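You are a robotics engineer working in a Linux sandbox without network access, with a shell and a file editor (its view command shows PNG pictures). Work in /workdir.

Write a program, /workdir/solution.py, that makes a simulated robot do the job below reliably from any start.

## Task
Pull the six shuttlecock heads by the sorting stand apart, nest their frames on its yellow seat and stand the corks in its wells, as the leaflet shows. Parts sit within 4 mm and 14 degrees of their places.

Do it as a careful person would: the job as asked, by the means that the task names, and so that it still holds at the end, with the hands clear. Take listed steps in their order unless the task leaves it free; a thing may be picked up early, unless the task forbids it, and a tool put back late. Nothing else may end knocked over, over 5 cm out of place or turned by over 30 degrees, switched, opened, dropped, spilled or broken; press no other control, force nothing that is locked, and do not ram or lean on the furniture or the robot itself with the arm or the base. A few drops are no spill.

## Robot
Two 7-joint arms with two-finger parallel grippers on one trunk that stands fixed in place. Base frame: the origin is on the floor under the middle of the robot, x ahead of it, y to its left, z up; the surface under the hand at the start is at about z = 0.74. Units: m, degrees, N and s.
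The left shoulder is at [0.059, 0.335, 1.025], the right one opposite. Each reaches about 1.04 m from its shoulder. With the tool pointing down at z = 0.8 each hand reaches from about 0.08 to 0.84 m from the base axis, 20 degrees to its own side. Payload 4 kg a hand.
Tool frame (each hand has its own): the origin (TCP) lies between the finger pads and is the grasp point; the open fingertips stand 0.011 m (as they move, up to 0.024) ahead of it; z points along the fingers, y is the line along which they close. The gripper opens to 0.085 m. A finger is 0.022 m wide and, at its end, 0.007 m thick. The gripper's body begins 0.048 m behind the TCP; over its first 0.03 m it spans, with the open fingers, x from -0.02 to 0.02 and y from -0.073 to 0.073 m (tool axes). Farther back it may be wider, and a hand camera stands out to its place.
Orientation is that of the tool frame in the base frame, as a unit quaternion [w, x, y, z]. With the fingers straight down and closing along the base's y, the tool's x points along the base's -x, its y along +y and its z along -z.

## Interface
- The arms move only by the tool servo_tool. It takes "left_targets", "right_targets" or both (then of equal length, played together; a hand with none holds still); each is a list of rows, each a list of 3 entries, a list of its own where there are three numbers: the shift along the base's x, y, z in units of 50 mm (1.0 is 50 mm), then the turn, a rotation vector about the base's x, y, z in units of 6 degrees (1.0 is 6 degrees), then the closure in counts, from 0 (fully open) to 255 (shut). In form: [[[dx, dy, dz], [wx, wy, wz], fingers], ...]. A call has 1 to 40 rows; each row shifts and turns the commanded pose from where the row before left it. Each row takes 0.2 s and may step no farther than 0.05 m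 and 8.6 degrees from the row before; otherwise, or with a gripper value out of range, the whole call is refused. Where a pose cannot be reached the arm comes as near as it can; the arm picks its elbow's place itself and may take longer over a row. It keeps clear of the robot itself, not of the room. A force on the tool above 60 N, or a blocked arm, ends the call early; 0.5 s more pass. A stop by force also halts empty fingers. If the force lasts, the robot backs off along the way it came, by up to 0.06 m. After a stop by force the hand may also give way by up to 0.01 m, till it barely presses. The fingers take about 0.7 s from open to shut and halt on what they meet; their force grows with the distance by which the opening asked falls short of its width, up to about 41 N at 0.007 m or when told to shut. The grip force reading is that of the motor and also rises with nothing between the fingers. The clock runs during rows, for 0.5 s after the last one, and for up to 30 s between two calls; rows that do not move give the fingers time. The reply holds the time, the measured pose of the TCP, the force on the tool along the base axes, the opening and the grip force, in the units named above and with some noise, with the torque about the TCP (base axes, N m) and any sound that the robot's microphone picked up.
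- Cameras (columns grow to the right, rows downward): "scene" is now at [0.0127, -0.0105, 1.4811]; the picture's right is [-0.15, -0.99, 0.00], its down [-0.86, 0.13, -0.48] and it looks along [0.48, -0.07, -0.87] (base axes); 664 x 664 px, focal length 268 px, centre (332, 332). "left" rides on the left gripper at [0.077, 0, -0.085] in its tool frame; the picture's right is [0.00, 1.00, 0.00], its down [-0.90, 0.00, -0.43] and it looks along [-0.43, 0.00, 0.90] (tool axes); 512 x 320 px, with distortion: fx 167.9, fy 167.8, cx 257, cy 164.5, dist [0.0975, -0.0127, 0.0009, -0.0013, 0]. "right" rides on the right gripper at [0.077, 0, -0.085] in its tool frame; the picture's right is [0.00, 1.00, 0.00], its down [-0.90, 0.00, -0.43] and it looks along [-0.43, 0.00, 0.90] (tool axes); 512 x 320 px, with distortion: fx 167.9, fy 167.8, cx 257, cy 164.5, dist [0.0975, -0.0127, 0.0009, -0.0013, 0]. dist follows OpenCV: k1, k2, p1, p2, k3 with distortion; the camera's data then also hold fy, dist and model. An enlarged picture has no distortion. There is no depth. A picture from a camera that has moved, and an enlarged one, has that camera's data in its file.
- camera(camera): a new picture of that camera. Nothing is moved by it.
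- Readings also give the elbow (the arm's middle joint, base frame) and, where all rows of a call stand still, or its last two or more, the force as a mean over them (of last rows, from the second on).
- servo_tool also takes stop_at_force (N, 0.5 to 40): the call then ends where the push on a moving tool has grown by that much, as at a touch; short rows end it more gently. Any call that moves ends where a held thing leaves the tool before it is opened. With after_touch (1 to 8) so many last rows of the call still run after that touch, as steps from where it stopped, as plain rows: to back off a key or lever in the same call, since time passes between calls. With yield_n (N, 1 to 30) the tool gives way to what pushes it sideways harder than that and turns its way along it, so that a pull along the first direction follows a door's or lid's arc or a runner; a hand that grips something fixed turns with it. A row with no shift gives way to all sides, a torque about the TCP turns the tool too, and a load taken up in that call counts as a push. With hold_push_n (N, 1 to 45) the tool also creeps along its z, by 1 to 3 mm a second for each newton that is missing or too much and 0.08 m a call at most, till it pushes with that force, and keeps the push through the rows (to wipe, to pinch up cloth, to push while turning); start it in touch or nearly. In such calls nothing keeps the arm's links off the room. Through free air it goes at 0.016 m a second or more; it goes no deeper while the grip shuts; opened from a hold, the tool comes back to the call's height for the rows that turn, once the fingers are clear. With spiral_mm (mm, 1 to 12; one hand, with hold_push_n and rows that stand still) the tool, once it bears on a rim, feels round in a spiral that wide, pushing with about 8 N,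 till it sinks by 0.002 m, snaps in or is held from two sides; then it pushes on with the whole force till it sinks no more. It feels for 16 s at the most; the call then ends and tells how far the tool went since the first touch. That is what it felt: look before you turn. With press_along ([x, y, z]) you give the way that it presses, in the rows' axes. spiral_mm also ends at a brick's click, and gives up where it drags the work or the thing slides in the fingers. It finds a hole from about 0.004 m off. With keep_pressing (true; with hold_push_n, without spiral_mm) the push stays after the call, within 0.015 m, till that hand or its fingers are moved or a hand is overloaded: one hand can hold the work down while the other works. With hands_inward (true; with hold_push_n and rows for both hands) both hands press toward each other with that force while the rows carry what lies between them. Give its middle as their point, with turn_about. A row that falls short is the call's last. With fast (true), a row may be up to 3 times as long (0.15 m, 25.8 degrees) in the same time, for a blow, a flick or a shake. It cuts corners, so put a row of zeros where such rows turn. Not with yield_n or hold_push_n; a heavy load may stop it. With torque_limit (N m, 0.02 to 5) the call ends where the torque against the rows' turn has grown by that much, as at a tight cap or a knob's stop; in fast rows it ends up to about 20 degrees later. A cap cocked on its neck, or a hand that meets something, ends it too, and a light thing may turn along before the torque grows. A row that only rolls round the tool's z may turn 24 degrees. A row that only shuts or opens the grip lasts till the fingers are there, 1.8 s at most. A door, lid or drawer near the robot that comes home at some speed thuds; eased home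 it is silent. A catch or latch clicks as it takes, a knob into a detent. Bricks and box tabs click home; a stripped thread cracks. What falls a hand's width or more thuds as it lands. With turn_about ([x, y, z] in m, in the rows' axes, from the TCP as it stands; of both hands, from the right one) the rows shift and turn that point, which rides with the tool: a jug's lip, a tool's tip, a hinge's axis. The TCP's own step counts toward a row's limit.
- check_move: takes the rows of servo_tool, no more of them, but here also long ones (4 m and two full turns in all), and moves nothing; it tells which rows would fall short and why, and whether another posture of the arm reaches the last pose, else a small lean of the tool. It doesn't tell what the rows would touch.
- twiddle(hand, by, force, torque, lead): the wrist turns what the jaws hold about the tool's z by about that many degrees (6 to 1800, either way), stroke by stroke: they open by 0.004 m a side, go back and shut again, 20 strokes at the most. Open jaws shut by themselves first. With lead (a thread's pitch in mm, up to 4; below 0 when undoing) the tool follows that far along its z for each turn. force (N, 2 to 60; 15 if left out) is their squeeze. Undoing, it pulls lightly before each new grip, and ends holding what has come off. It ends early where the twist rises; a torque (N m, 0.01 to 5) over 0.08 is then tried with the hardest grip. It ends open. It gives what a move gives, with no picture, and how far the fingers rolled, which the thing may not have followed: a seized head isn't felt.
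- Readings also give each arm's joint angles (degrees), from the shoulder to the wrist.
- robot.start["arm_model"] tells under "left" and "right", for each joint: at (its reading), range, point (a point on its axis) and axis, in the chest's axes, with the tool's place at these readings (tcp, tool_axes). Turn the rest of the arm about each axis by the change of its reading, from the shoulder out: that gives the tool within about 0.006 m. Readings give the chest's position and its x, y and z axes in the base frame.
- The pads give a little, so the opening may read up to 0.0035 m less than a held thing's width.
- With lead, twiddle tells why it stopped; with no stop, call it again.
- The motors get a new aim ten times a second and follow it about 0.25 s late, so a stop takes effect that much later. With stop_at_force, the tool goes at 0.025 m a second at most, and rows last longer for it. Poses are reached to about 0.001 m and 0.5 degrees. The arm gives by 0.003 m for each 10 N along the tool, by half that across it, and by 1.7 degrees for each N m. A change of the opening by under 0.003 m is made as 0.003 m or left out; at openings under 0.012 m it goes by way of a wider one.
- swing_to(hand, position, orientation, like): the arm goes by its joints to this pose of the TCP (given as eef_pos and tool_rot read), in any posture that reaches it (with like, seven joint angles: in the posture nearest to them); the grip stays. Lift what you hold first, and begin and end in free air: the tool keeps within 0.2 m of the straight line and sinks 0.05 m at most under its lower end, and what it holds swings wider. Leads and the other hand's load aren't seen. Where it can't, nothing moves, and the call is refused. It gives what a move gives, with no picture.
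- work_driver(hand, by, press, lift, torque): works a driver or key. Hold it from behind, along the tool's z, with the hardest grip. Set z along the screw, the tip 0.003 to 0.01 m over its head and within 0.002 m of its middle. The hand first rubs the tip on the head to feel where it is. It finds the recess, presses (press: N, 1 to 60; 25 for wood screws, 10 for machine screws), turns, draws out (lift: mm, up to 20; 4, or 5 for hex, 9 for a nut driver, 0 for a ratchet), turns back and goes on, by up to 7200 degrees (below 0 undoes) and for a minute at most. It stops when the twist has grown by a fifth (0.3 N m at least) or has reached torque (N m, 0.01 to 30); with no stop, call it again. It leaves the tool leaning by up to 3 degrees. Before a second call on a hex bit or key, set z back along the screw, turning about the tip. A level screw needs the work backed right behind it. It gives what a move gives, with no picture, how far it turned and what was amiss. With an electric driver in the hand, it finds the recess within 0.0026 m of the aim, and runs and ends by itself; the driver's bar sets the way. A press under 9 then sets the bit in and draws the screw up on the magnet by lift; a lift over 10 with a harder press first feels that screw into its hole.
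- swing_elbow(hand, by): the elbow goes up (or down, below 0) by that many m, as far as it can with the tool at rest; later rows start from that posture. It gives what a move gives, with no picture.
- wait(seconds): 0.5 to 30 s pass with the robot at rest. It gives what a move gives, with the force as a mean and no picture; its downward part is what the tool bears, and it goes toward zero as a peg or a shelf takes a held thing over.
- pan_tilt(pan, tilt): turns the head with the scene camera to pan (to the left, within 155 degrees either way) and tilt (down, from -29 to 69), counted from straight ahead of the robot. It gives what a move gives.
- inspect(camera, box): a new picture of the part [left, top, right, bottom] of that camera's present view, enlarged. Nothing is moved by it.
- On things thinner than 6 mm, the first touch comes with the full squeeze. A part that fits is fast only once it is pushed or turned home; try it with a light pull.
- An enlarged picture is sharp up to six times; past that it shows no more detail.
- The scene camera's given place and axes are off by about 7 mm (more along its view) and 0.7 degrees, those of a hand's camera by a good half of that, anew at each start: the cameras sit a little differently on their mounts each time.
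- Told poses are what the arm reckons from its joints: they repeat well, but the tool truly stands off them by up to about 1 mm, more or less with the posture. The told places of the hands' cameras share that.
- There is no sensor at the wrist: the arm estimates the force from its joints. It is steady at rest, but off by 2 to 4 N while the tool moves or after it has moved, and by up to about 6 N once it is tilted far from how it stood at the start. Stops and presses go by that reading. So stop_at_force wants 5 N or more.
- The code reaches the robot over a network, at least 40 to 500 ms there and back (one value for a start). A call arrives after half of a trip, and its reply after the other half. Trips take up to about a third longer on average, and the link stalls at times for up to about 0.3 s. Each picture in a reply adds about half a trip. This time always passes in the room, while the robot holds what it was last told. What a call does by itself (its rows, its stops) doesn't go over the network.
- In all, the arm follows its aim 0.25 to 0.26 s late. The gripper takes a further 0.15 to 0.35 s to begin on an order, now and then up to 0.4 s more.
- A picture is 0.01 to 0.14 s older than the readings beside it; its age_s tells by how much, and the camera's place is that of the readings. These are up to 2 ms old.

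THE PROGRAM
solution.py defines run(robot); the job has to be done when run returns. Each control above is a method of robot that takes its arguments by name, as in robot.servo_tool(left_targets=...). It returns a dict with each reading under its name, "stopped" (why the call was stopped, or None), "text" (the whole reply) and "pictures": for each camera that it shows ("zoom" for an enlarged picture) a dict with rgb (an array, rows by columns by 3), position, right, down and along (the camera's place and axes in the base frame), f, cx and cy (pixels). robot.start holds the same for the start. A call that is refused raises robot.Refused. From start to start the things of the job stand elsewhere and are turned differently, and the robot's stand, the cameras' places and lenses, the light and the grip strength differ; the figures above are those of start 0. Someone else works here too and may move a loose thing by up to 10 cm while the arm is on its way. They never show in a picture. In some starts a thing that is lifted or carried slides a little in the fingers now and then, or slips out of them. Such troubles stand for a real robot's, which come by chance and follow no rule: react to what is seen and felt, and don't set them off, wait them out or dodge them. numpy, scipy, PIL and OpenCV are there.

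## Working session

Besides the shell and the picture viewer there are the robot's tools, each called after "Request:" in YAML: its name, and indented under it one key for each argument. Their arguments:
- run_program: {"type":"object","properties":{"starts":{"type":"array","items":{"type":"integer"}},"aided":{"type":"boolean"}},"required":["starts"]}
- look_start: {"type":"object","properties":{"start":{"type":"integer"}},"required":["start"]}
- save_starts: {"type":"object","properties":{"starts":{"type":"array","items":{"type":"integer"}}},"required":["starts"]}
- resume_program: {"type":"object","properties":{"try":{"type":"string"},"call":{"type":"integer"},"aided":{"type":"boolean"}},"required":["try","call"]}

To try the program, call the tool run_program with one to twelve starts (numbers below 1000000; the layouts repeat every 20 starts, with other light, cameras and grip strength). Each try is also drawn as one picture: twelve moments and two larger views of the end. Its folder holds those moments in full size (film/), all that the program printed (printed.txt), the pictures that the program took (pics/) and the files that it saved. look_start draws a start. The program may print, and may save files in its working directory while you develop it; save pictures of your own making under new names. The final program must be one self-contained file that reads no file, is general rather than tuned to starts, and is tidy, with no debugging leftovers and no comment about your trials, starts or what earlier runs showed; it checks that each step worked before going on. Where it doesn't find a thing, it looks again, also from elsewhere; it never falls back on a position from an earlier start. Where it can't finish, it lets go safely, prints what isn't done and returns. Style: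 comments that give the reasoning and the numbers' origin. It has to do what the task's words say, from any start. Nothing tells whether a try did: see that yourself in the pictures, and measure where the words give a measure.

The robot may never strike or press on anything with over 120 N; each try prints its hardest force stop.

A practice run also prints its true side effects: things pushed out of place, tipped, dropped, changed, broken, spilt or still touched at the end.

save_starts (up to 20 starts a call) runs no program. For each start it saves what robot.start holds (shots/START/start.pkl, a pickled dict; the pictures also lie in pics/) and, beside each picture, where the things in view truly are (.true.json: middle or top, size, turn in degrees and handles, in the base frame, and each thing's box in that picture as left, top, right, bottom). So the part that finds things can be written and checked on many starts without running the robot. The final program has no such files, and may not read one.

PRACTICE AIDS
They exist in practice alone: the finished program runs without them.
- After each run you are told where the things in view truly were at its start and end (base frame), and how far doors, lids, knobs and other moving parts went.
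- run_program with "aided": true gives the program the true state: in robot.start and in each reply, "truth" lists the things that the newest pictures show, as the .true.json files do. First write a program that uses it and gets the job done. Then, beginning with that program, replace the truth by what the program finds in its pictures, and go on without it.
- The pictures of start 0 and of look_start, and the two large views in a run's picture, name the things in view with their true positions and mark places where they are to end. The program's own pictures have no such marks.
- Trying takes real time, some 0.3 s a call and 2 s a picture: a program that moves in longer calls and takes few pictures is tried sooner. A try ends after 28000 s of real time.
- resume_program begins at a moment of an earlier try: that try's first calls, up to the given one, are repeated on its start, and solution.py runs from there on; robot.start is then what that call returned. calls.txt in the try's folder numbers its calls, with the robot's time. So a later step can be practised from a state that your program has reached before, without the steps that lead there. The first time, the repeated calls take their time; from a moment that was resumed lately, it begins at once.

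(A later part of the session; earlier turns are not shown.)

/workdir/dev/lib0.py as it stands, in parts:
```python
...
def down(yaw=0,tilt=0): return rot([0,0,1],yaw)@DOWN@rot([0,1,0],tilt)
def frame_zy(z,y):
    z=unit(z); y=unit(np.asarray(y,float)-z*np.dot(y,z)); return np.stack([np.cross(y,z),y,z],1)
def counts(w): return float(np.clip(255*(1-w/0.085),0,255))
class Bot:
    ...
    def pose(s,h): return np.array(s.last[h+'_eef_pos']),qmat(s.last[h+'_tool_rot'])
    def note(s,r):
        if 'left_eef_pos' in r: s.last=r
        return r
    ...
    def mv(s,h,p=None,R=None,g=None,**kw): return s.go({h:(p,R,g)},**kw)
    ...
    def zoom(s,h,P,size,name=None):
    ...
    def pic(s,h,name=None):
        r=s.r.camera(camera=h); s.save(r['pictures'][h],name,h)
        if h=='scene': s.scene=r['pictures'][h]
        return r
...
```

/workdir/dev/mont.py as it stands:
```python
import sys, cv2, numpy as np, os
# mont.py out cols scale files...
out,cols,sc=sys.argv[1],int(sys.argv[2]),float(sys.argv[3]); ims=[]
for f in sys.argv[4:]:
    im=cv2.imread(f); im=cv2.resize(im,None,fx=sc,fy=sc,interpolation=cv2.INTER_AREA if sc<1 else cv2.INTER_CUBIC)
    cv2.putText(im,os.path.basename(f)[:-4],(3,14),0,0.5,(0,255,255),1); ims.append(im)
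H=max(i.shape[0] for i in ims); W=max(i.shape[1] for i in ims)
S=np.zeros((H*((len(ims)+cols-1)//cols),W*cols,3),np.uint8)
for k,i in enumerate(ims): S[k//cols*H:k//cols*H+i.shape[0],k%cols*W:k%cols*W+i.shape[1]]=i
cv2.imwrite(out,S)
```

```bash
cd /workdir/dev; R=$(ls -d ../runs/* | tail -1); echo $R; cat $R/printed.txt; python3 mont.py m.png 3 1 $R/b[0-2]*.png $R/b[4-8].png;  python3 mont.py m2.png 2 1 $R/b3.png $R/b9.png
```

```text
../runs/004_start0
right go err mm [0.3 0.  0.4] deg 0.30 F [1.4, 0.3, 1.4] w 0.0853 0.0 J [-12.7, 9.4, -30.6, 110.7, 5.7, 61.1, 69.6]  t 3.1
left go err mm [-0.5 -0.4  0.9] deg 0.11 F [1.2, -0.3, -0.8] w 0.0853 0.1 J [-13.6, 22.8, -45.7, 111.6, 20.4, 53.6, 137.9]  t 4.8
swing left [ 0.3  0.2 -0.4] [-2.2, 23.1, -30.5, 111.7, 15.3, 49.2, -153.4] None 20.3
left go err mm [-0.3 -0.4  0.2] deg 0.13 F [-0.6, -0.4, 1.5] w 0.0505 0.0 J [1.8, 33.1, -25.4, 113.6, 22.3, 38.2, -158.3]  t 21.6
left go err mm [-0.8 -0.2 -0.2] deg 0.13 F [2.0, -1.3, 0.8] w 0.0505 0.0 J [10.0, 38.5, -13.9, 116.2, 18.9, 27.6, -154.8]  t 23.0
left go err mm [-0.7 -0.6  0.4] deg 0.07 F [1.9, -1.7, 0.5] w 0.0255 40.8 J [10.1, 38.4, -13.9, 116.1, 18.9, 27.6, -154.9]  t 25.4
left go err mm [ 0.  -0.3  1.6] deg 0.18 F [1.3, -1.8, 3.0] w 0.0255 41.1 J [5.7, 28.2, -19.6, 112.0, 13.8, 42.0, -150.4]  t 27.1
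   T used cork [0.43, 0.194, 0.839] -67.0 82 [0.824, 0.853]
   T used frame [0.442, 0.171, 0.843] -67.0 82 [0.82, 0.865]
   T used cork [0.321, 0.098, 0.753] 97.0 82 [0.738, 0.767]
   T used frame [0.318, 0.124, 0.757] 97.0 82 [0.734, 0.779]
   T used cork [0.338, 0.013, 0.753] -54.0 82 [0.738, 0.767]
   T used frame [0.354, -0.008, 0.757] -54.0 82 [0.734, 0.779]
   T used cork [0.256, -0.084, 0.753] -71.0 82 [0.738, 0.767]
   T used frame [0.265, -0.109, 0.757] -71.0 82 [0.734, 0.779]
   T used cork [0.327, -0.24, 0.753] 72.0 82 [0.738, 0.767]
   T used frame [0.335, -0.215, 0.757] 72.0 82 [0.734, 0.779]
   T used cork [0.516, -0.271, 0.753] -77.0 82 [0.738, 0.767]
   T used frame [0.522, -0.297, 0.757] -77.0 82 [0.734, 0.779]
[[ 0.      1.      0.    ]
 [ 0.766   0.     -0.6428]
 [-0.6428  0.     -0.766 ]]
left go err mm [-0.4    -0.0418  1.5093] deg 0.18 F [0.1, 1.4, 0.3] w 0.0255 40.4 J [-16.6, 46.6, -55.6, 126.1, 4.1, 5.4, -116.5]  t 29.4
[[-0.      1.      0.    ]
 [ 0.7431  0.      0.6691]
 [ 0.6691  0.     -0.7431]]
right go err mm [ 0.8     0.645  -0.1078] deg 0.30 F [0.8, -0.9, -0.2] w 0.06 0.0 J [-29.0, 26.7, -47.2, 125.5, -42.7, 32.6, 112.8]  t 31.3
   T used cork [0.37, -0.001, 0.841] -91.0 42 [0.824, 0.858]
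   T used frame [0.37, -0.018, 0.861] -91.0 42 [0.832, 0.889]
   T used cork [0.321, 0.098, 0.753] 97.0 82 [0.738, 0.767]
   T used frame [0.318, 0.124, 0.757] 97.0 82 [0.734, 0.779]
   T used cork [0.338, 0.013, 0.753] -54.0 82 [0.738, 0.767]
   T used frame [0.354, -0.008, 0.757] -54.0 82 [0.734, 0.779]
   T used cork [0.256, -0.084, 0.753] -71.0 82 [0.738, 0.767]
   T used frame [0.265, -0.109, 0.757] -71.0 82 [0.734, 0.779]
   T used cork [0.327, -0.24, 0.753] 72.0 82 [0.738, 0.767]
   T used frame [0.335, -0.215, 0.757] 72.0 82 [0.734, 0.779]
   T used cork [0.516, -0.271, 0.753] -77.0 82 [0.738, 0.767]
   T used frame [0.522, -0.297, 0.757] -77.0 82 [0.734, 0.779]
right go err mm [-0.1     0.1824  0.3397] deg 0.47 F [-3.0, 0.8, 0.8] w 0.0603 0.1 J [-20.8, 37.6, -49.5, 127.1, -46.5, 16.7, 115.5]  t 34.1
right go err mm [ 0.3    -0.2176  0.1397] deg 0.15 F [1.0, -0.7, 0.4] w 0.0389 40.2 J [-21.1, 37.7, -50.0, 127.4, -46.8, 16.0, 115.6]  t 36.5
right go err mm [ 0.1     0.8207 -1.0466] deg 0.15 F [0.4, 1.7, -2.4] w 0.0389 40.5 J [-21.2, 37.6, -50.0, 127.5, -46.8, 16.1, 115.6]  t 38.4
    left F [-0.1, -2.1, 3.6] 0.0255
right go err mm [ 0.4     1.6589 -1.1328] deg 0.11 F [0.2, 4.8, -3.0] w 0.0389 40.4 J [-21.1, 37.2, -49.7, 127.3, -46.6, 16.6, 115.2]  t 39.6
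    left F [-0.6, -5.0, 6.2] 0.0255
right go err mm [ 0.      2.0972 -1.6191] deg 0.30 F [2.2, 5.9, -6.2] w 0.0389 40.8 J [-21.2, 36.8, -49.8, 127.5, -46.6, 16.7, 115.1]  t 40.9
    left F [-0.8, -4.7, 8.0] 0.0255
right go err mm [ 0.      2.6354 -2.7054] deg 0.11 F [1.4, 6.9, -6.5] w 0.0389 40.7 J [-21.5, 36.7, -49.8, 127.4, -46.4, 17.0, 115.1]  t 42.2
    left F [-1.1, -7.3, 9.4] 0.0255
right go err mm [ 0.1     3.2737 -3.1917] deg 0.12 F [-1.0, 6.8, -8.2] w 0.0389 40.4 J [-21.5, 36.5, -49.7, 127.4, -46.3, 17.3, 114.9]  t 43.5
    left F [0.1, -9.1, 10.4] 0.0255
right go err mm [-0.1    3.812 -3.578] deg 0.17 F [0.4, 9.0, -10.1] w 0.0389 40.6 J [-21.7, 36.3, -49.7, 127.4, -46.2, 17.5, 114.8]  t 44.8
    left F [-0.7, -10.7, 12.1] 0.0255
right go err mm [-0.3     4.1502 -4.2643] deg 0.18 F [1.7, 10.0, -11.4] w 0.0389 40.4 J [-22.0, 36.1, -49.7, 127.4, -46.2, 17.8, 114.8]  t 46.1
    left F [-1.0, -11.2, 14.1] 0.0255
right go err mm [-0.6     4.4885 -4.5506] deg 0.17 F [1.5, 13.2, -14.4] w 0.0389 40.8 J [-22.1, 35.8, -49.7, 127.4, -46.1, 18.2, 114.7]  t 47.4
    left F [-0.8, -12.0, 14.7] 0.0255
right go err mm [0.6    0.2624 0.1551] deg 0.19 F [-0.3, 0.0, -1.3] w 0.0389 40.5 J [-27.0, 30.0, -48.8, 126.5, -43.6, 26.9, 113.0]  t 48.5
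   >> heard: pop
   T used cork [0.37, -0.001, 0.841] -91.0 42 [0.824, 0.858]
   T used frame [0.37, -0.048, 0.894] -91.0 41 [0.866, 0.922]
   T used cork [0.321, 0.098, 0.753] 97.0 82 [0.738, 0.767]
   T used frame [0.318, 0.124, 0.757] 97.0 82 [0.734, 0.779]
   T used cork [0.338, 0.013, 0.753] -54.0 82 [0.738, 0.767]
   T used frame [0.354, -0.008, 0.757] -54.0 82 [0.734, 0.779]
   T used cork [0.256, -0.084, 0.753] -71.0 82 [0.738, 0.767]
   T used frame [0.265, -0.109, 0.757] -71.0 82 [0.734, 0.779]
   T used cork [0.327, -0.24, 0.753] 72.0 82 [0.738, 0.767]
   T used frame [0.335, -0.215, 0.757] 72.0 82 [0.734, 0.779]
   T used cork [0.516, -0.271, 0.753] -77.0 82 [0.738, 0.767]
   T used frame [0.522, -0.297, 0.757] -77.0 82 [0.734, 0.779]
```

View /workdir/dev/m.png

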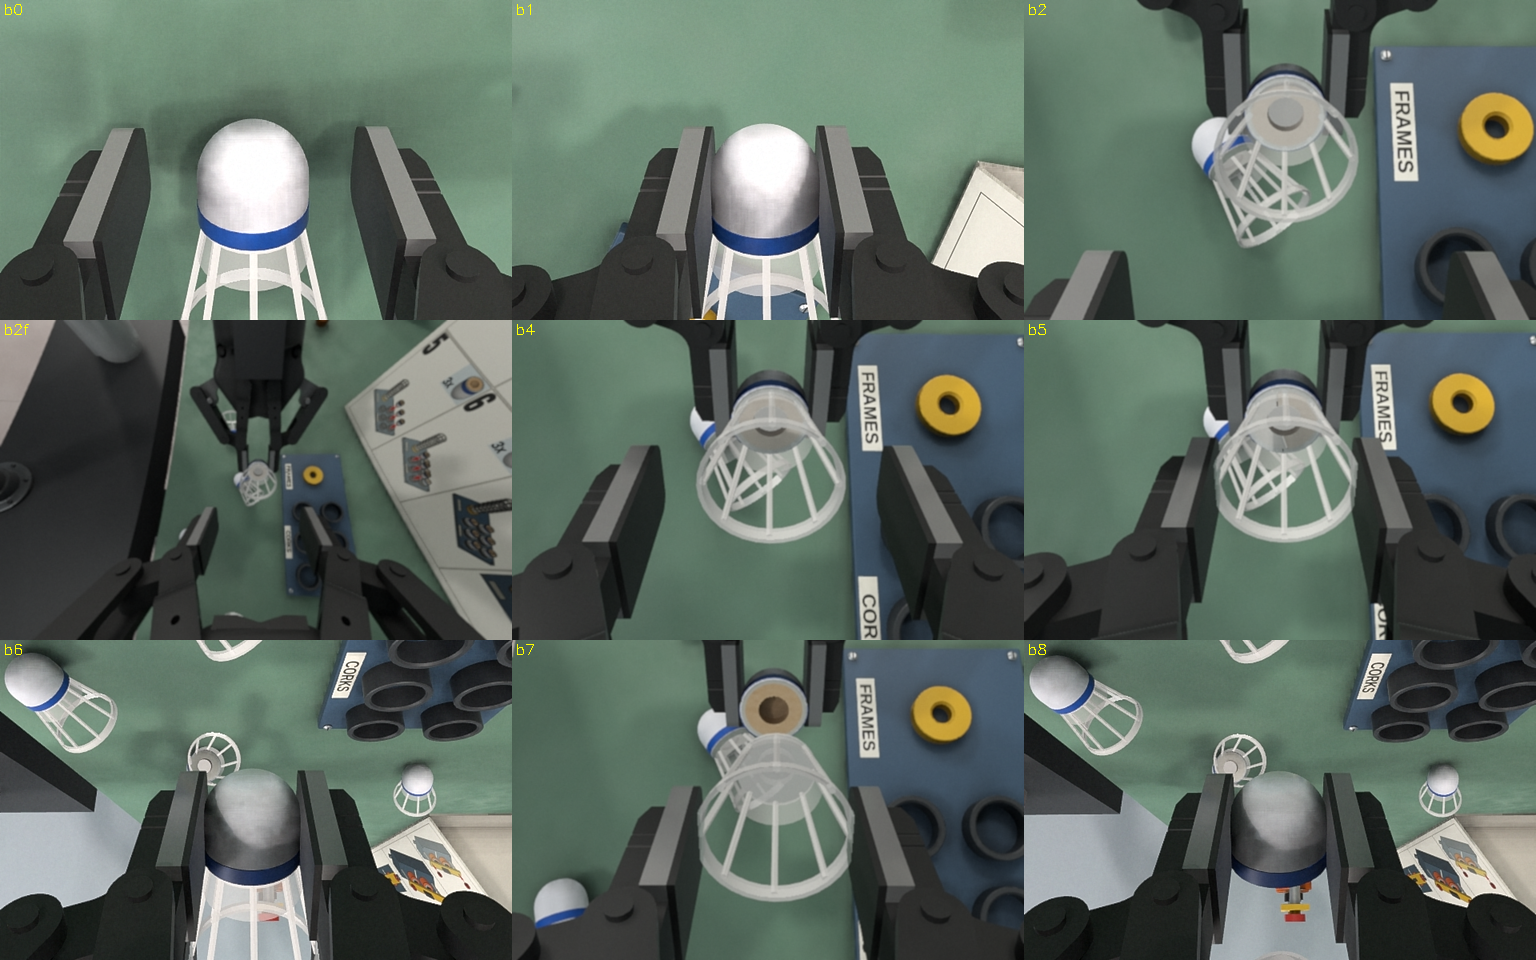

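View /workdir/dev/m2.png

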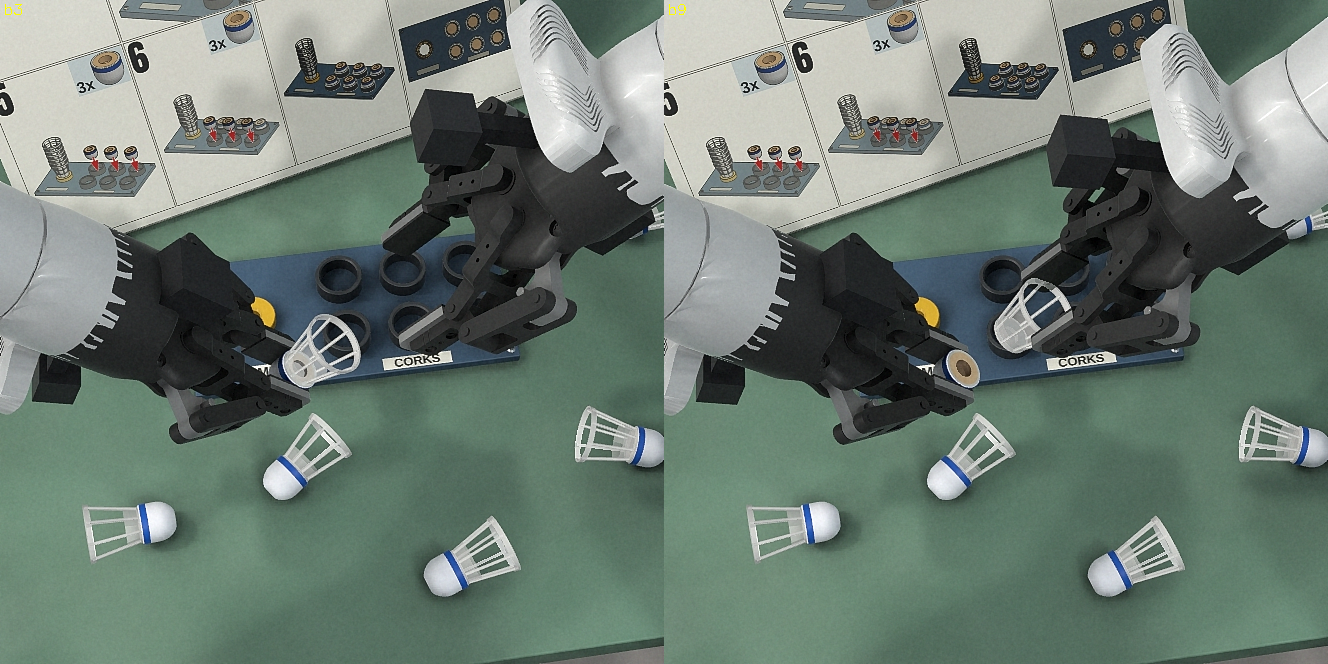

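```bash
cd /workdir/dev; cat > t1.py <<'EOF'
import pickle,numpy as np,cv2
np.set_printoptions(precision=4,suppress=True)
def load(f): return pickle.load(open(f,'rb'))
def ray(p,u,v):
    if 'dist' in p:
        K=np.array([[p['f'],0,p['cx']],[0,p['fy'],p['cy']],[0,0,1]])
        x,y=cv2.undistortPoints(np.array([[[u,v]]],float),K,np.array(p['dist'],float))[0,0]
    else: x,y=(u-p['cx'])/p['f'],(v-p['cy'])/p['f']
    return p['along']+x*p['right']+y*p['down']
def atz(p,u,v,z):
    d=ray(p,u,v); return p['position']+d*(z-p['position'][2])/d[2]
if __name__=='__main__':
  for f in ['003_start0/a2','003_start0/a4','004_start0/b4','004_start0/b7']:
    p=load('../runs/'+f+'.pkl'); print({k:v for k,v in p.items() if k not in('rgb','poses')})
  p=load('../runs/003_start0/a2.pkl')
  for z in (0.75,0.755,0.76):
    print(z,atz(p,193,238,z), np.linalg.norm(atz(p,81,238,z)-atz(p,305,238,z)),np.linalg.norm(atz(p,144,238,z)-atz(p,242,238,z)),np.linalg.norm(atz(p,155,238,z)-atz(p,232,238,z)))
    q=load('../runs/004_start0/b4.pkl'); print('  ',atz(q,436,84,z))
    q=load('../runs/003_start0/a4.pkl'); print('  ',[atz(q,*uv,z) for uv in [(66,112),(243,112),(421,110),(88,271),(245,271),(396,272)]], np.linalg.norm(atz(q,179,112,z)-atz(q,307,112,z)),np.linalg.norm(atz(q,193,112,z)-atz(q,293,112,z)))
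EOF
python3 t1.py
```

```text
{'position': array([0.393 , 0.0307, 0.9139]), 'right': array([-0.0008,  1.    , -0.001 ]), 'down': array([0.9026, 0.0012, 0.4304]), 'along': array([ 0.4304, -0.0006, -0.9026]), 'f': 1137.0, 'cx': 249.1, 'cy': 227.4, 'age_s': 0.017, 'hand': 'left', 'widths': {'left': 0.0853, 'right': 0.0853}}
{'position': array([ 0.4228, -0.0892,  0.9145]), 'right': array([-0.0008,  1.    , -0.0006]), 'down': array([0.903 , 0.0009, 0.4296]), 'along': array([ 0.4296, -0.0003, -0.903 ]), 'f': 537.6, 'cx': 256.9, 'cy': 280.0, 'age_s': 0.032, 'hand': 'left', 'widths': {'left': 0.0853, 'right': 0.0853}}
{'position': array([ 0.3706, -0.0399,  0.9998]), 'right': array([ 1.    ,  0.005 , -0.0026]), 'down': array([ 0.0041, -0.9584, -0.2856]), 'along': array([-0.0039,  0.2856, -0.9584]), 'f': 447.6, 'cx': 254.1, 'cy': 65.2, 'age_s': 0.031, 'hand': 'right', 'widths': {'left': 0.0255, 'right': 0.0603}}
{'position': array([ 0.3707, -0.0702,  1.0336]), 'right': array([ 1.    , -0.0015, -0.0011]), 'down': array([-0.0018, -0.9584, -0.2851]), 'along': array([-0.0007,  0.2851, -0.9584]), 'f': 491.8, 'cx': 258.1, 'cy': 88.9, 'age_s': 0.022, 'hand': 'right', 'widths': {'left': 0.0255, 'right': 0.0389}}
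0.75 [0.4731 0.0216 0.75  ] 0.03593804851853607 0.015722896074065976 0.01235369195527148
   [0.4741 0.0237 0.75  ]
   [array([ 0.4462, -0.1456,  0.75  ]), array([ 0.4462, -0.0934,  0.75  ]), array([ 0.4456, -0.041 ,  0.75  ]), array([ 0.4978, -0.146 ,  0.75  ]), array([ 0.4977, -0.0933,  0.75  ]), array([ 0.498 , -0.0425,  0.75  ])] 0.03776126003427655 0.02950098434726564
0.755 [0.4706 0.0219 0.755 ] 0.03484170780717132 0.015243247017505087 0.011976825208618907
   [0.4721 0.0224 0.755 ]
   [array([ 0.4455, -0.1439,  0.755 ]), array([ 0.4455, -0.0933,  0.755 ]), array([ 0.4449, -0.0424,  0.755 ]), array([ 0.4955, -0.1443,  0.755 ]), array([ 0.4954, -0.0931,  0.755 ]), array([ 0.4957, -0.0439,  0.755 ])] 0.036613501370620714 0.028604297892941447
0.76 [0.4682 0.0221 0.76  ] 0.03374536709580659 0.014763597960944199 0.011599958461966327
   [0.47   0.0212 0.76  ]
   [array([ 0.4448, -0.1422,  0.76  ]), array([ 0.4448, -0.0931,  0.76  ]), array([ 0.4442, -0.0439,  0.76  ]), array([ 0.4932, -0.1426,  0.76  ]), array([ 0.4932, -0.093 ,  0.76  ]), array([ 0.4935, -0.0453,  0.76  ])] 0.03546574270696489 0.027707611438617268
```

```bash
cd /workdir/dev; cat > e3.py <<'EOF'
def run(robot):
    b=Bot(robot)
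    b.pic('scene')
    near=lambda r,P:[print('   T',x['name'],x['centre'],x.get('yaw'),x.get('tilt'),x.get('foot_top_z')) for x in r['truth'] if np.linalg.norm(np.array(x['centre'][:2])-P[:2])<0.07]
    # lay the cork on its side
    P=np.array([0.36,0.22,0.753])
    b.mv('left',P+[0,0,0.10],down(-90))
    b.mv('left',P+[0,0,0.0155],step=0.02)
    near(b.zoom('left',P,0.08,'c0'),P)
    b.mv('left',g=counts(0.05),hold=3)
    near(b.zoom('left',P,0.08,'c1'),P)
    b.mv('left',P+[0,0,0.07],step=0.02)
    near(b.zoom('left',P,0.08,'c2'),P)
    robot.wait(seconds=5)
    near(b.zoom('left',P,0.08,'c3'),P)
    b.mv('left',[0.40,0.20,0.90],down(-90))
    S=np.array([0.470,0.022,0.758])
    b.mv('right',S+[0,0,0.09],down(-90))
    near(b.zoom('right',S+[0,0,0.03],0.08,'c4'),S)
    b.mv('right',S+[0,0,0.058],down(-90))
    near(b.zoom('left',S+[0,0,0.02],0.08,'c5'),S)
    r=b.mv('right',S+[0,0,0.035],step=0.003,stop_at_force=8)
    near(b.zoom('left',S+[0,0,0.02],0.08,'c6'),S)
    print(b.pose('right'))
    r=robot.servo_tool(right_targets=[[[0,0,0],[0,0,0],255]]*5,hold_push_n=20); print(r['text']); b.note(r); b.cmd['right']=b.pose('right')
    near(b.zoom('left',S+[0,0,0.02],0.08,'c7'),S)
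    b.mv('right',g=counts(0.055),hold=3)
    b.mv('right',S+[0,0,0.11])
    near(b.zoom('right',S+[0,0,0.02],0.08,'c8'),S)
EOF
cat lib0.py e3.py > ../solution.py
```

```text
(no output)
```

Request:
resume_program:
  try: "004_start0"
  call: 32
  aided: true

```text
start 0: the program ran to its end; ended at 78 s after 22 calls; force stops 0; side effects: none; picture: runs/005_start0/film.png
truly, at the start (base frame, m): used cork middle [0.43, 0.195, 0.753], turned -63.0 degrees; used frame middle [0.442, 0.171, 0.757], turned -63.0 degrees; used cork middle [0.321, 0.098, 0.753], turned 97.0 degrees; used frame middle [0.318, 0.124, 0.757], turned 97.0 degrees; used cork middle [0.338, 0.013, 0.753], turned -54.0 degrees; used frame middle [0.354, -0.008, 0.757], turned -54.0 degrees; used cork middle [0.256, -0.084, 0.753], turned -71.0 degrees; used frame middle [0.265, -0.109, 0.757], turned -71.0 degrees; used cork middle [0.327, -0.24, 0.753], turned 72.0 degrees; used frame middle [0.335, -0.215, 0.757], turned 72.0 degrees; used cork middle [0.516, -0.271, 0.753], turned -77.0 degrees; used frame middle [0.522, -0.297, 0.757], turned -77.0 degrees; setting cone middle [0.45, 0.375, 0.775], turned 90.0 degrees; leaflet middle [0.698, 0.0, 0.873], turned -74.0 degrees; setting cone middle [0.52, 0.415, 0.775], turned 90.0 degrees; setting cone middle [0.375, 0.375, 0.775], turned 90.0 degrees
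truly, at the end (base frame, m): used cork middle [0.36, 0.22, 0.753], turned -88.0 degrees; used frame middle [0.47, 0.022, 0.771], turned -90.0 degrees; used cork middle [0.321, 0.098, 0.753], turned 97.0 degrees; used frame middle [0.318, 0.124, 0.757], turned 97.0 degrees; used cork middle [0.338, 0.013, 0.753], turned -54.0 degrees; used frame middle [0.354, -0.008, 0.757], turned -54.0 degrees; used cork middle [0.256, -0.084, 0.753], turned -71.0 degrees; used frame middle [0.265, -0.109, 0.757], turned -71.0 degrees; used cork middle [0.327, -0.24, 0.753], turned 72.0 degrees; used frame middle [0.335, -0.215, 0.757], turned 72.0 degrees; used cork middle [0.516, -0.271, 0.753], turned -77.0 degrees; used frame middle [0.522, -0.297, 0.757], turned -77.0 degrees; setting cone middle [0.375, 0.375, 0.775], turned 90.0 degrees; leaflet middle [0.698, 0.0, 0.873], turned -74.0 degrees; setting cone middle [0.45, 0.375, 0.775], turned 90.0 degrees; setting cone middle [0.52, 0.415, 0.775], turned 90.0 degrees
 cork [0.36, 0.22, 0.753] -88.0 79 [0.738, 0.768]
left go err mm [-0.7 -0.6 -0.1] deg 0.16 F [1.0, -1.6, 0.3] w 0.0496 0.1 J [-4.6, 22.1, -33.3, 113.7, 16.2, 48.5, -127.6]  t 65.1
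right go err mm [-0.5  0.2  0.7] deg 0.36 F [-0.2, 1.6, -0.5] w 0.0389 41.1 J [40.0, 41.9, -1.1, 83.0, 1.1, 54.9, 48.7]  t 67.3
   T used frame [0.469, 0.022, 0.815] -90.0 2 [0.794, 0.836]
right go err mm [-0.5 -0.2  0.2] deg 0.23 F [0.7, -0.3, -0.1] w 0.0389 40.3 J [39.8, 44.7, -1.3, 84.4, 1.3, 50.9, 48.6]  t 68.6
   T used frame [0.469, 0.022, 0.783] -90.0 2 [0.762, 0.804]
right go err mm [ 0.  -0.2 11.2] deg 0.23 F [0.7, -0.5, 1.7] w 0.0389 40.6 J [39.7, 45.8, -1.4, 84.8, 1.4, 49.3, 48.5] stopped in row 7 (right hand): the force on the tool changed by as much as was asked; the commanded pose now lies on the row's line, as far along as the tool got t 71.0
   >> stopped in row 7 (right hand): the force on the tool changed by as much as was asked; the commanded pose now lies on the row's line, as far along as the tool got
   T used frame [0.47, 0.022, 0.771] -90.0 1 [0.75, 0.792]
(array([0.47  , 0.0218, 0.8042]), array([[-0.0028,  1.    ,  0.0028],
       [ 1.    ,  0.0028,  0.    ],
       [-0.    ,  0.0028, -1.    ]]))
time: 73.0
left_eef_pos: [0.3993, 0.1995, 0.9001]
left_tool_rot: [0.001, 0.707, 0.707, 0.001]
left_wrist_force: [0.1, -0.8, 0.4]
left_mean force: [0.05, -0.78, 0.37]
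left_ft_torque: [0.15, 0.12, 0.02]
left_gripper_width: 0.0496
left_grip_force: 0.1
left_joint angles: [-4.6, 22.2, -33.3, 113.7, 16.2, 48.6, -127.5]
left_elbow: [0.2149, 0.349, 1.416]
right_eef_pos: [0.4707, 0.0221, 0.8037]
right_tool_rot: [0.001, 0.707, 0.708, 0.003]
right_wrist_force: [-2.9, -4.4, 19.9]
right_mean force: [-2.1, -3.77, 16.33]
right_ft_torque: [-0.34, 0.24, 0.11]
right_gripper_width: 0.0389
right_grip_force: 40.5
right_joint angles: [39.7, 45.8, -1.5, 84.9, 1.5, 49.0, 48.4]
right_elbow: [0.296, -0.1419, 1.3178]
right joints allow a turn about the tool's z of: [270.0, -170.0]
chest position: [-0.0005, 0.0, 1.0248]
chest axes: [[1.0, 0.0, 0.0004], [0.0, 1.0, 0.0001], [-0.0004, -0.0001, 1.0]]
head pan, tilt: [-8.7, 61.0]
   T used frame [0.47, 0.022, 0.771] -90.0 0 [0.75, 0.791]
right go err mm [0.  0.1 0.1] deg 0.00 F [-0.7, -0.5, -0.3] w 0.0551 0.2 J [39.6, 45.8, -1.5, 85.0, 1.6, 48.9, 48.4]  t 75.9
right go err mm [ -0.7  -0.4 -11.3] deg 0.48 F [1.1, 0.7, -1.3] w 0.0551 0.0 J [39.4, 41.5, -2.0, 82.1, 1.7, 56.6, 48.2]  t 77.2
   T used frame [0.47, 0.022, 0.771] -90.0 0 [0.75, 0.791]
```

```bash
cd /workdir/dev; R=$(ls -d ../runs/* | tail -1); echo $R; cut -c1-170 $R/printed.txt | head -40; python3 mont.py m.png 3 1 $R/c?.png
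```

```text
../runs/005_start0
left go err mm [ 0.2  0.2 -0.7] deg 0.14 F [-0.1, -0.9, 1.6] w 0.0255 41.1 J [-3.7, 23.0, -30.5, 125.1, 19.7, 36.5, -130.7]  t 52.1
left go err mm [ 0.  -0.3 -0.4] deg 0.16 F [2.6, 0.5, 2.2] w 0.0255 40.6 J [6.7, 34.5, -17.9, 129.8, 31.6, 19.5, -141.6]  t 53.8
   T used cork [0.36, 0.219, 0.753] -93.0 82 [0.738, 0.767]
left go err mm [ 0.  -0.3 -0.4] deg 0.16 F [2.0, 0.4, 0.8] w 0.0496 0.1 J [6.7, 34.5, -17.9, 129.8, 31.5, 19.6, -141.6]  t 55.9
   T used cork [0.36, 0.22, 0.753] -88.0 79 [0.738, 0.768]
left go err mm [-0.2 -0.5 -0.3] deg 0.16 F [-0.4, -0.8, 0.8] w 0.0496 0.1 J [-0.1, 26.7, -26.4, 127.3, 23.5, 30.3, -134.3]  t 57.6
   T used cork [0.36, 0.22, 0.753] -88.0 79 [0.738, 0.768]
   T used cork [0.36, 0.22, 0.753] -88.0 79 [0.738, 0.768]
left go err mm [-0.7 -0.6 -0.1] deg 0.16 F [1.0, -1.6, 0.3] w 0.0496 0.1 J [-4.6, 22.1, -33.3, 113.7, 16.2, 48.5, -127.6]  t 65.1
right go err mm [-0.5  0.2  0.7] deg 0.36 F [-0.2, 1.6, -0.5] w 0.0389 41.1 J [40.0, 41.9, -1.1, 83.0, 1.1, 54.9, 48.7]  t 67.3
   T used frame [0.469, 0.022, 0.815] -90.0 2 [0.794, 0.836]
right go err mm [-0.5 -0.2  0.2] deg 0.23 F [0.7, -0.3, -0.1] w 0.0389 40.3 J [39.8, 44.7, -1.3, 84.4, 1.3, 50.9, 48.6]  t 68.6
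   T used frame [0.469, 0.022, 0.783] -90.0 2 [0.762, 0.804]
right go err mm [ 0.  -0.2 11.2] deg 0.23 F [0.7, -0.5, 1.7] w 0.0389 40.6 J [39.7, 45.8, -1.4, 84.8, 1.4, 49.3, 48.5] stopped in row 7 (right hand): the force on the too
   >> stopped in row 7 (right hand): the force on the tool changed by as much as was asked; the commanded pose now lies on the row's line, as far along as the tool got
   T used frame [0.47, 0.022, 0.771] -90.0 1 [0.75, 0.792]
(array([0.47  , 0.0218, 0.8042]), array([[-0.0028,  1.    ,  0.0028],
       [ 1.    ,  0.0028,  0.    ],
       [-0.    ,  0.0028, -1.    ]]))
time: 73.0
left_eef_pos: [0.3993, 0.1995, 0.9001]
left_tool_rot: [0.001, 0.707, 0.707, 0.001]
left_wrist_force: [0.1, -0.8, 0.4]
left_mean force: [0.05, -0.78, 0.37]
left_ft_torque: [0.15, 0.12, 0.02]
left_gripper_width: 0.0496
left_grip_force: 0.1
left_joint angles: [-4.6, 22.2, -33.3, 113.7, 16.2, 48.6, -127.5]
left_elbow: [0.2149, 0.349, 1.416]
right_eef_pos: [0.4707, 0.0221, 0.8037]
right_tool_rot: [0.001, 0.707, 0.708, 0.003]
right_wrist_force: [-2.9, -4.4, 19.9]
right_mean force: [-2.1, -3.77, 16.33]
right_ft_torque: [-0.34, 0.24, 0.11]
right_gripper_width: 0.0389
right_grip_force: 40.5
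right_joint angles: [39.7, 45.8, -1.5, 84.9, 1.5, 49.0, 48.4]
right_elbow: [0.296, -0.1419, 1.3178]
right joints allow a turn about the tool's z of: [270.0, -170.0]
chest position: [-0.0005, 0.0, 1.0248]
```

View /workdir/dev/m.png

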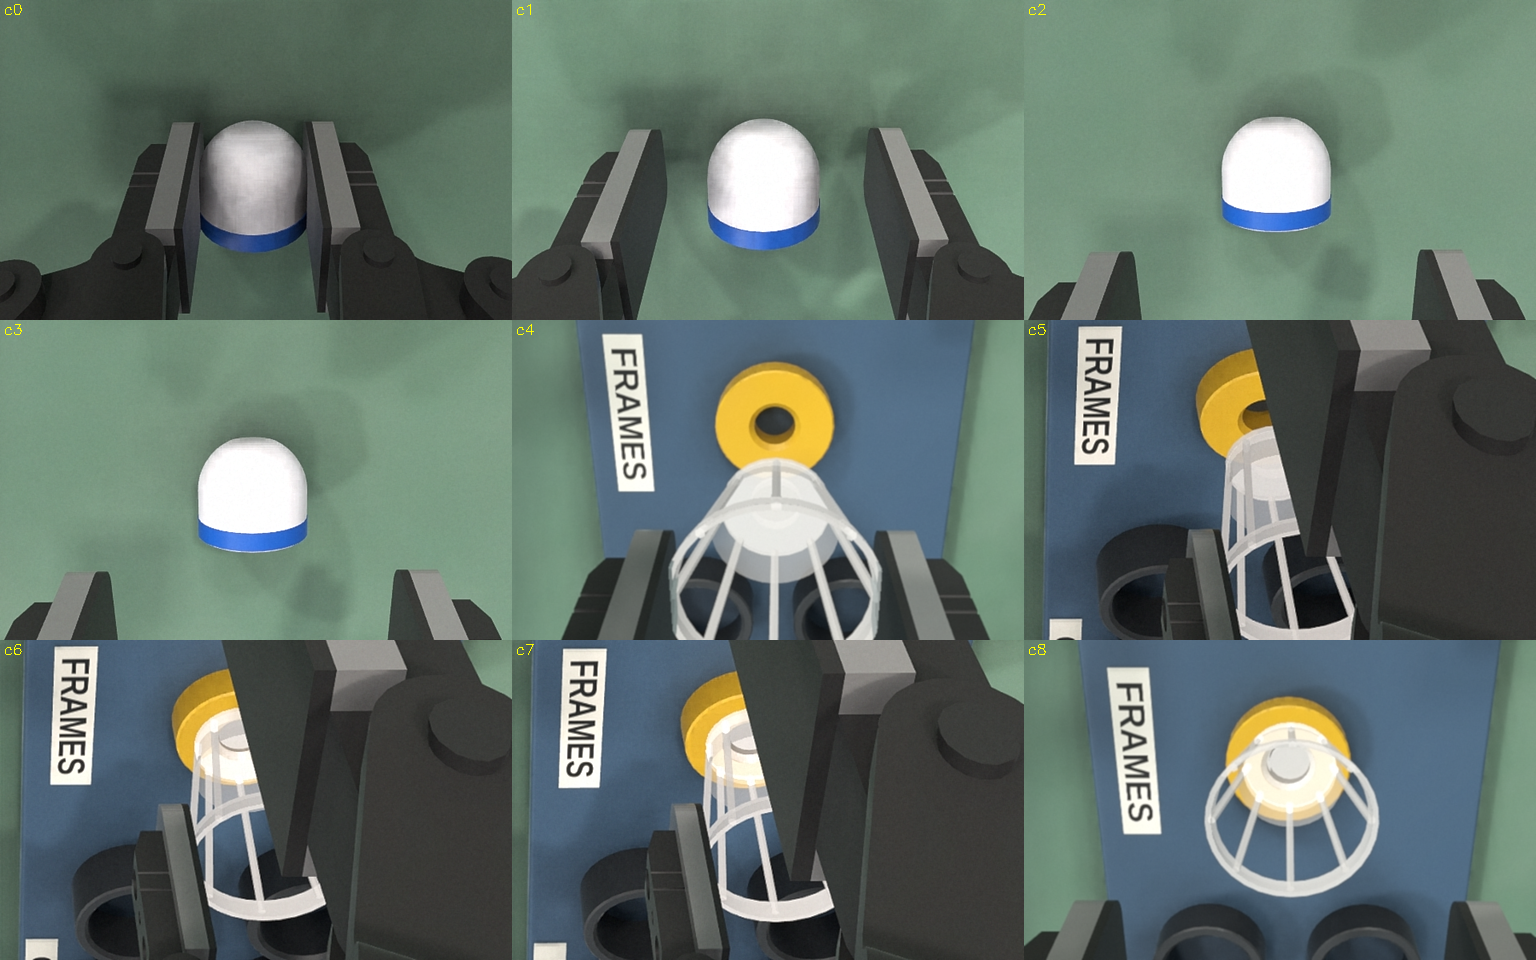

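```bash
cd /workdir/dev; tail -3 ../runs/005_start0/calls.txt; cat > e4.py <<'EOF'
def run(robot):
    b=Bot(robot)
    b.pic('scene')
    near=lambda r,P:[print('   T',x['name'],x['centre'],x.get('yaw'),x.get('tilt'),x.get('foot_top_z')) for x in r['truth'] if np.linalg.norm(np.array(x['centre'][:2])-P[:2])<0.05]
    b.mv('right',[0.40,-0.2,0.92],down(-90))
    def vee(cork,yaw,tilt0,reach,depth,w):
        b.mv('left',cork+[0,0,0.07],down(yaw),g=counts(0.05))
        b.mv('left',cork+[0,0,0.015],step=0.015)
        b.mv('left',g=255,hold=3)
        b.mv('left',cork+[0,0,0.10],step=0.02)
        RA=frame_zy([0,-np.sin(np.radians(40)),-np.cos(np.radians(40))],[1,0,0])
        C=np.array([0.37,0.0,0.84])
        b.mv('left',C-0.015*RA[:,2],RA)
        ax=-RA[:,0]*np.cos(np.radians(tilt0))-RA[:,2]*np.sin(np.radians(tilt0))
        RB=frame_zy(-ax,[1,0,0] if reach>0.02 else RA[:,2]*-1)
        top=C+ax*reach
        b.mv('right',top+ax*0.08,RB,g=counts(w))
        return C,top,ax
    C,top,ax=vee(np.array([0.338,0.013,0.753]),-54,8,0.0465,0.014,0.06)
    b.mv('right',top+ax*0.015,step=0.015)
    b.mv('right',g=255,hold=3)
    b.mv('right',top+ax*0.06,step=0.004)
    b.mv('right',top+ax*0.09)
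    b.mv('left',[0.37,0.15,0.88],down(-90))
    S=np.array([0.470,0.022,0.758])
    # stand on stem
    P=np.array([0.37,-0.07,0.74])
    b.mv('right',P+[0,0,0.10],down(-90))
    b.mv('right',P+[0,0,0.062])
    b.mv('right',P+[0,0,0.045],step=0.003,stop_at_force=6)
    near(b.zoom('right',P+[0,0,0.02],0.08,'d0'),P)
    p=b.pose('right')[0]; print(p)
    b.mv('right',g=counts(0.055),hold=3)
    b.mv('right',P+[0,0,0.11]);robot.wait(seconds=2)
    near(b.zoom('right',P+[0,0,0.02],0.08,'d1'),P)
    b.mv('right',p+[0,0,0.001],step=0.015)
    b.mv('right',g=255,hold=3)
    b.mv('right',P+[0,0,0.13])
    b.mv('right',S+[0,0,0.11])
    b.mv('right',S+[0,0,0.075])
    b.mv('right',S+[0,0,0.035],step=0.003,stop_at_force=6)
    print(b.pose('right')[0])
    near(b.zoom('right',S+[0,0,0.02],0.08,'d2'),S)
    for F in (10,25):
        r=robot.servo_tool(right_targets=[[[0,0,0],[0,0,0],255]]*5,hold_push_n=F); b.note(r); b.cmd['right']=b.pose('right'); print(b.pose('right')[0],r['right_wrist_force'],[l for l in r['text'].split('\n') if not l.startswith(('left','right','chest','head'))])
    near(b.zoom('right',S+[0,0,0.02],0.08,'d3'),S)
    b.mv('right',g=counts(0.055),hold=3)
    b.mv('right',b.pose('right')[0]+[0,0,0.06])
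    near(b.zoom('right',S+[0,0,0.02],0.08,'d4'),S)
    b.mv('right',[0.40,-0.2,0.92],down(-90))
    b.zoom('scene',S+[0,0,0.02],0.25,'d5')
    # hand the cork over
    RA=frame_zy([0,-np.sin(np.radians(40)),-np.cos(np.radians(40))],[1,0,0])
    b.mv('left',C-0.015*RA[:,2],RA)
    RB=frame_zy(-ax,RA[:,2]); print(RB)
    top=C+ax*0.0115
    b.mv('right',top+ax*0.08,RB,g=counts(0.045))
    near(b.zoom('right',top,0.08,'d6'),C)
    b.mv('right',top+ax*0.017,step=0.005,stop_at_force=6)
    b.zoom('right',top,0.08,'d7')
    b.mv('right',g=255,hold=3)
    b.zoom('scene',top,0.25,'d8')
    b.mv('left',g=counts(0.05),hold=3)
    b.mv('right',top+ax*0.06)
    near(b.zoom('right',top+ax*0.04,0.08,'d9'),C)
    b.mv('left',[0.37,0.2,0.88],down(-90))
    W=np.array([0.4935,-0.0935,0.748])
    Rd=frame_zy([0,0,-1],RB[:,1]*[1,1,0])
    b.mv('right',W+[0,0,0.10],Rd)
    near(b.zoom('right',W+[0,0,0.04],0.08,'e0'),W)
    b.mv('right',W+[0,0,0.055])
    b.mv('right',W+[0,0,0.02],step=0.003,stop_at_force=6)
    print(b.pose('right')[0])
    near(b.zoom('right',W+[0,0,0.02],0.08,'e1'),W)
    b.mv('right',g=counts(0.036),hold=3)
    b.mv('right',W+[0,0,0.09])
    near(b.zoom('right',W+[0,0,0.02],0.08,'e2'),W)
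EOF
cat lib0.py e4.py > ../solution.py
```

```text
52 75.9 s servo_tool
53 77.2 s servo_tool
54 77.3 s inspect
```

Request:
resume_program:
  try: "005_start0"
  call: 54
  aided: true

```text
start 0: the program ran to its end; ended at 164 s after 55 calls; force stops 0; side effects: none; picture: runs/006_start0/film.png
truly, at the start (base frame, m): used cork middle [0.43, 0.195, 0.753], turned -63.0 degrees; used frame middle [0.442, 0.171, 0.757], turned -63.0 degrees; used cork middle [0.321, 0.098, 0.753], turned 97.0 degrees; used frame middle [0.318, 0.124, 0.757], turned 97.0 degrees; used cork middle [0.338, 0.013, 0.753], turned -54.0 degrees; used frame middle [0.354, -0.008, 0.757], turned -54.0 degrees; used cork middle [0.256, -0.084, 0.753], turned -71.0 degrees; used frame middle [0.265, -0.109, 0.757], turned -71.0 degrees; used cork middle [0.327, -0.24, 0.753], turned 72.0 degrees; used frame middle [0.335, -0.215, 0.757], turned 72.0 degrees; used cork middle [0.516, -0.271, 0.753], turned -77.0 degrees; used frame middle [0.522, -0.297, 0.757], turned -77.0 degrees; setting cone middle [0.45, 0.375, 0.775], turned 90.0 degrees; leaflet middle [0.698, 0.0, 0.873], turned -74.0 degrees; setting cone middle [0.52, 0.415, 0.775], turned 90.0 degrees; setting cone middle [0.375, 0.375, 0.775], turned 90.0 degrees
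truly, at the end (base frame, m): used cork middle [0.36, 0.22, 0.753], turned -88.0 degrees; used frame middle [0.47, 0.022, 0.771], turned -91.0 degrees; used cork middle [0.321, 0.098, 0.753], turned 97.0 degrees; used frame middle [0.318, 0.124, 0.757], turned 97.0 degrees; used cork middle [0.371, 0.002, 0.753], turned -94.0 degrees; used frame middle [0.47, 0.023, 0.781], turned -90.0 degrees; used cork middle [0.256, -0.084, 0.753], turned -71.0 degrees; used frame middle [0.265, -0.109, 0.757], turned -71.0 degrees; used cork middle [0.327, -0.24, 0.753], turned 72.0 degrees; used frame middle [0.335, -0.215, 0.757], turned 72.0 degrees; used cork middle [0.516, -0.271, 0.753], turned -77.0 degrees; used frame middle [0.522, -0.297, 0.757], turned -77.0 degrees; setting cone middle [0.375, 0.375, 0.775], turned 90.0 degrees; leaflet middle [0.698, 0.0, 0.873], turned -74.0 degrees; setting cone middle [0.45, 0.375, 0.775], turned 90.0 degrees; setting cone middle [0.375, 0.45, 0.775], turned 90.0 degrees
691]
 [ 0.     -0.6691 -0.7431]]
right go err mm [ -0.4     -1.1745 -14.6978] deg 0.35 F [1.7, -1.9, -0.9] w 0.0452 0.1 J [21.8, 25.5, 14.5, 129.4, -74.7, 50.2, 54.4]  t 137.9
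   T used cork [0.37, 0.0, 0.841] -90.0 42 [0.824, 0.858]
right go err mm [-0.4    -9.1298 -4.7796] deg 0.26 F [0.5, -1.3, -1.8] w 0.0452 0.0 J [24.8, 31.9, 10.9, 129.5, -85.8, 46.2, 61.8] stopped in row 13 (right hand): the force on the tool changed by as much as was asked; the commanded pose now lies on the row's line, as far along as the tool got t 141.4
   >> stopped in row 13 (right hand): the force on the tool changed by as much as was asked; the commanded pose now lies on the row's line, as far along as the tool got
right go err mm [ 0.2 -1.4  0.8] deg 0.19 F [0.0, -3.3, 3.2] w 0.0 31.4 J [24.8, 31.6, 11.0, 129.5, -85.4, 46.1, 61.5]  t 143.9
left go err mm [ 0.      1.8582 -0.0907] deg 0.13 F [-0.1, 0.4, 0.8] w 0.0496 0.0 J [-14.8, 44.6, -51.5, 126.2, -31.6, 6.3, -81.0] stopped in row 1 (right hand): the held thing left the tool; the commanded pose is now the measured one t 145.3
   >> stopped in row 1 (right hand): the held thing left the tool; the commanded pose is now the measured one
right go err mm [-0.5    -0.2572  0.2651] deg 0.25 F [-1.2, -1.3, 1.4] w 0.0 32.7 J [23.2, 25.5, 12.9, 128.8, -76.0, 48.4, 53.0]  t 146.4
   T used cork [0.371, 0.002, 0.753] -94.0 38 [0.735, 0.77]
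left go err mm [ 0.7 -0.4  0.9] deg 0.27 F [1.5, -1.2, 0.9] w 0.0496 0.0 J [17.7, 18.0, -5.7, 120.5, 2.3, 41.5, -115.0]  t 148.9
right go err mm [-0.3  0.4 -0.4] deg 0.28 F [-0.3, 0.1, -0.5] w 0.0 33.3 J [52.1, 41.4, 38.7, 93.9, -30.2, 55.8, -2.7]  t 150.9
right go err mm [-0.3 -0.5 -0.9] deg 0.26 F [0.9, 2.6, -1.1] w 0.0 32.8 J [50.2, 45.2, 35.6, 96.2, -33.1, 49.8, -0.4]  t 152.5
right go err mm [0.7 0.3 5.3] deg 0.28 F [0.4, 1.0, 1.2] w 0.0 32.6 J [49.6, 48.3, 34.7, 96.8, -36.1, 46.7, 1.8] stopped in row 12 (right hand): the force on the tool changed by as much as was asked; the commanded pose now lies on the row's line, as far along as the tool got t 155.8
   >> stopped in row 12 (right hand): the force on the tool changed by as much as was asked; the commanded pose now lies on the row's line, as far along as the tool got
[ 0.4942 -0.0932  0.7733]
right go err mm [-0.2  0.   0.7] deg 0.47 F [2.0, 0.1, 1.1] w 0.002 0.1 J [49.8, 48.0, 34.7, 97.4, -36.2, 45.9, 1.9]  t 162.4
right go err mm [-1.7 -0.1  0.1] deg 0.34 F [0.8, 1.1, 0.9] w 0.036 0.0 J [52.1, 41.9, 38.2, 95.0, -30.6, 54.0, -2.5]  t 163.7
```

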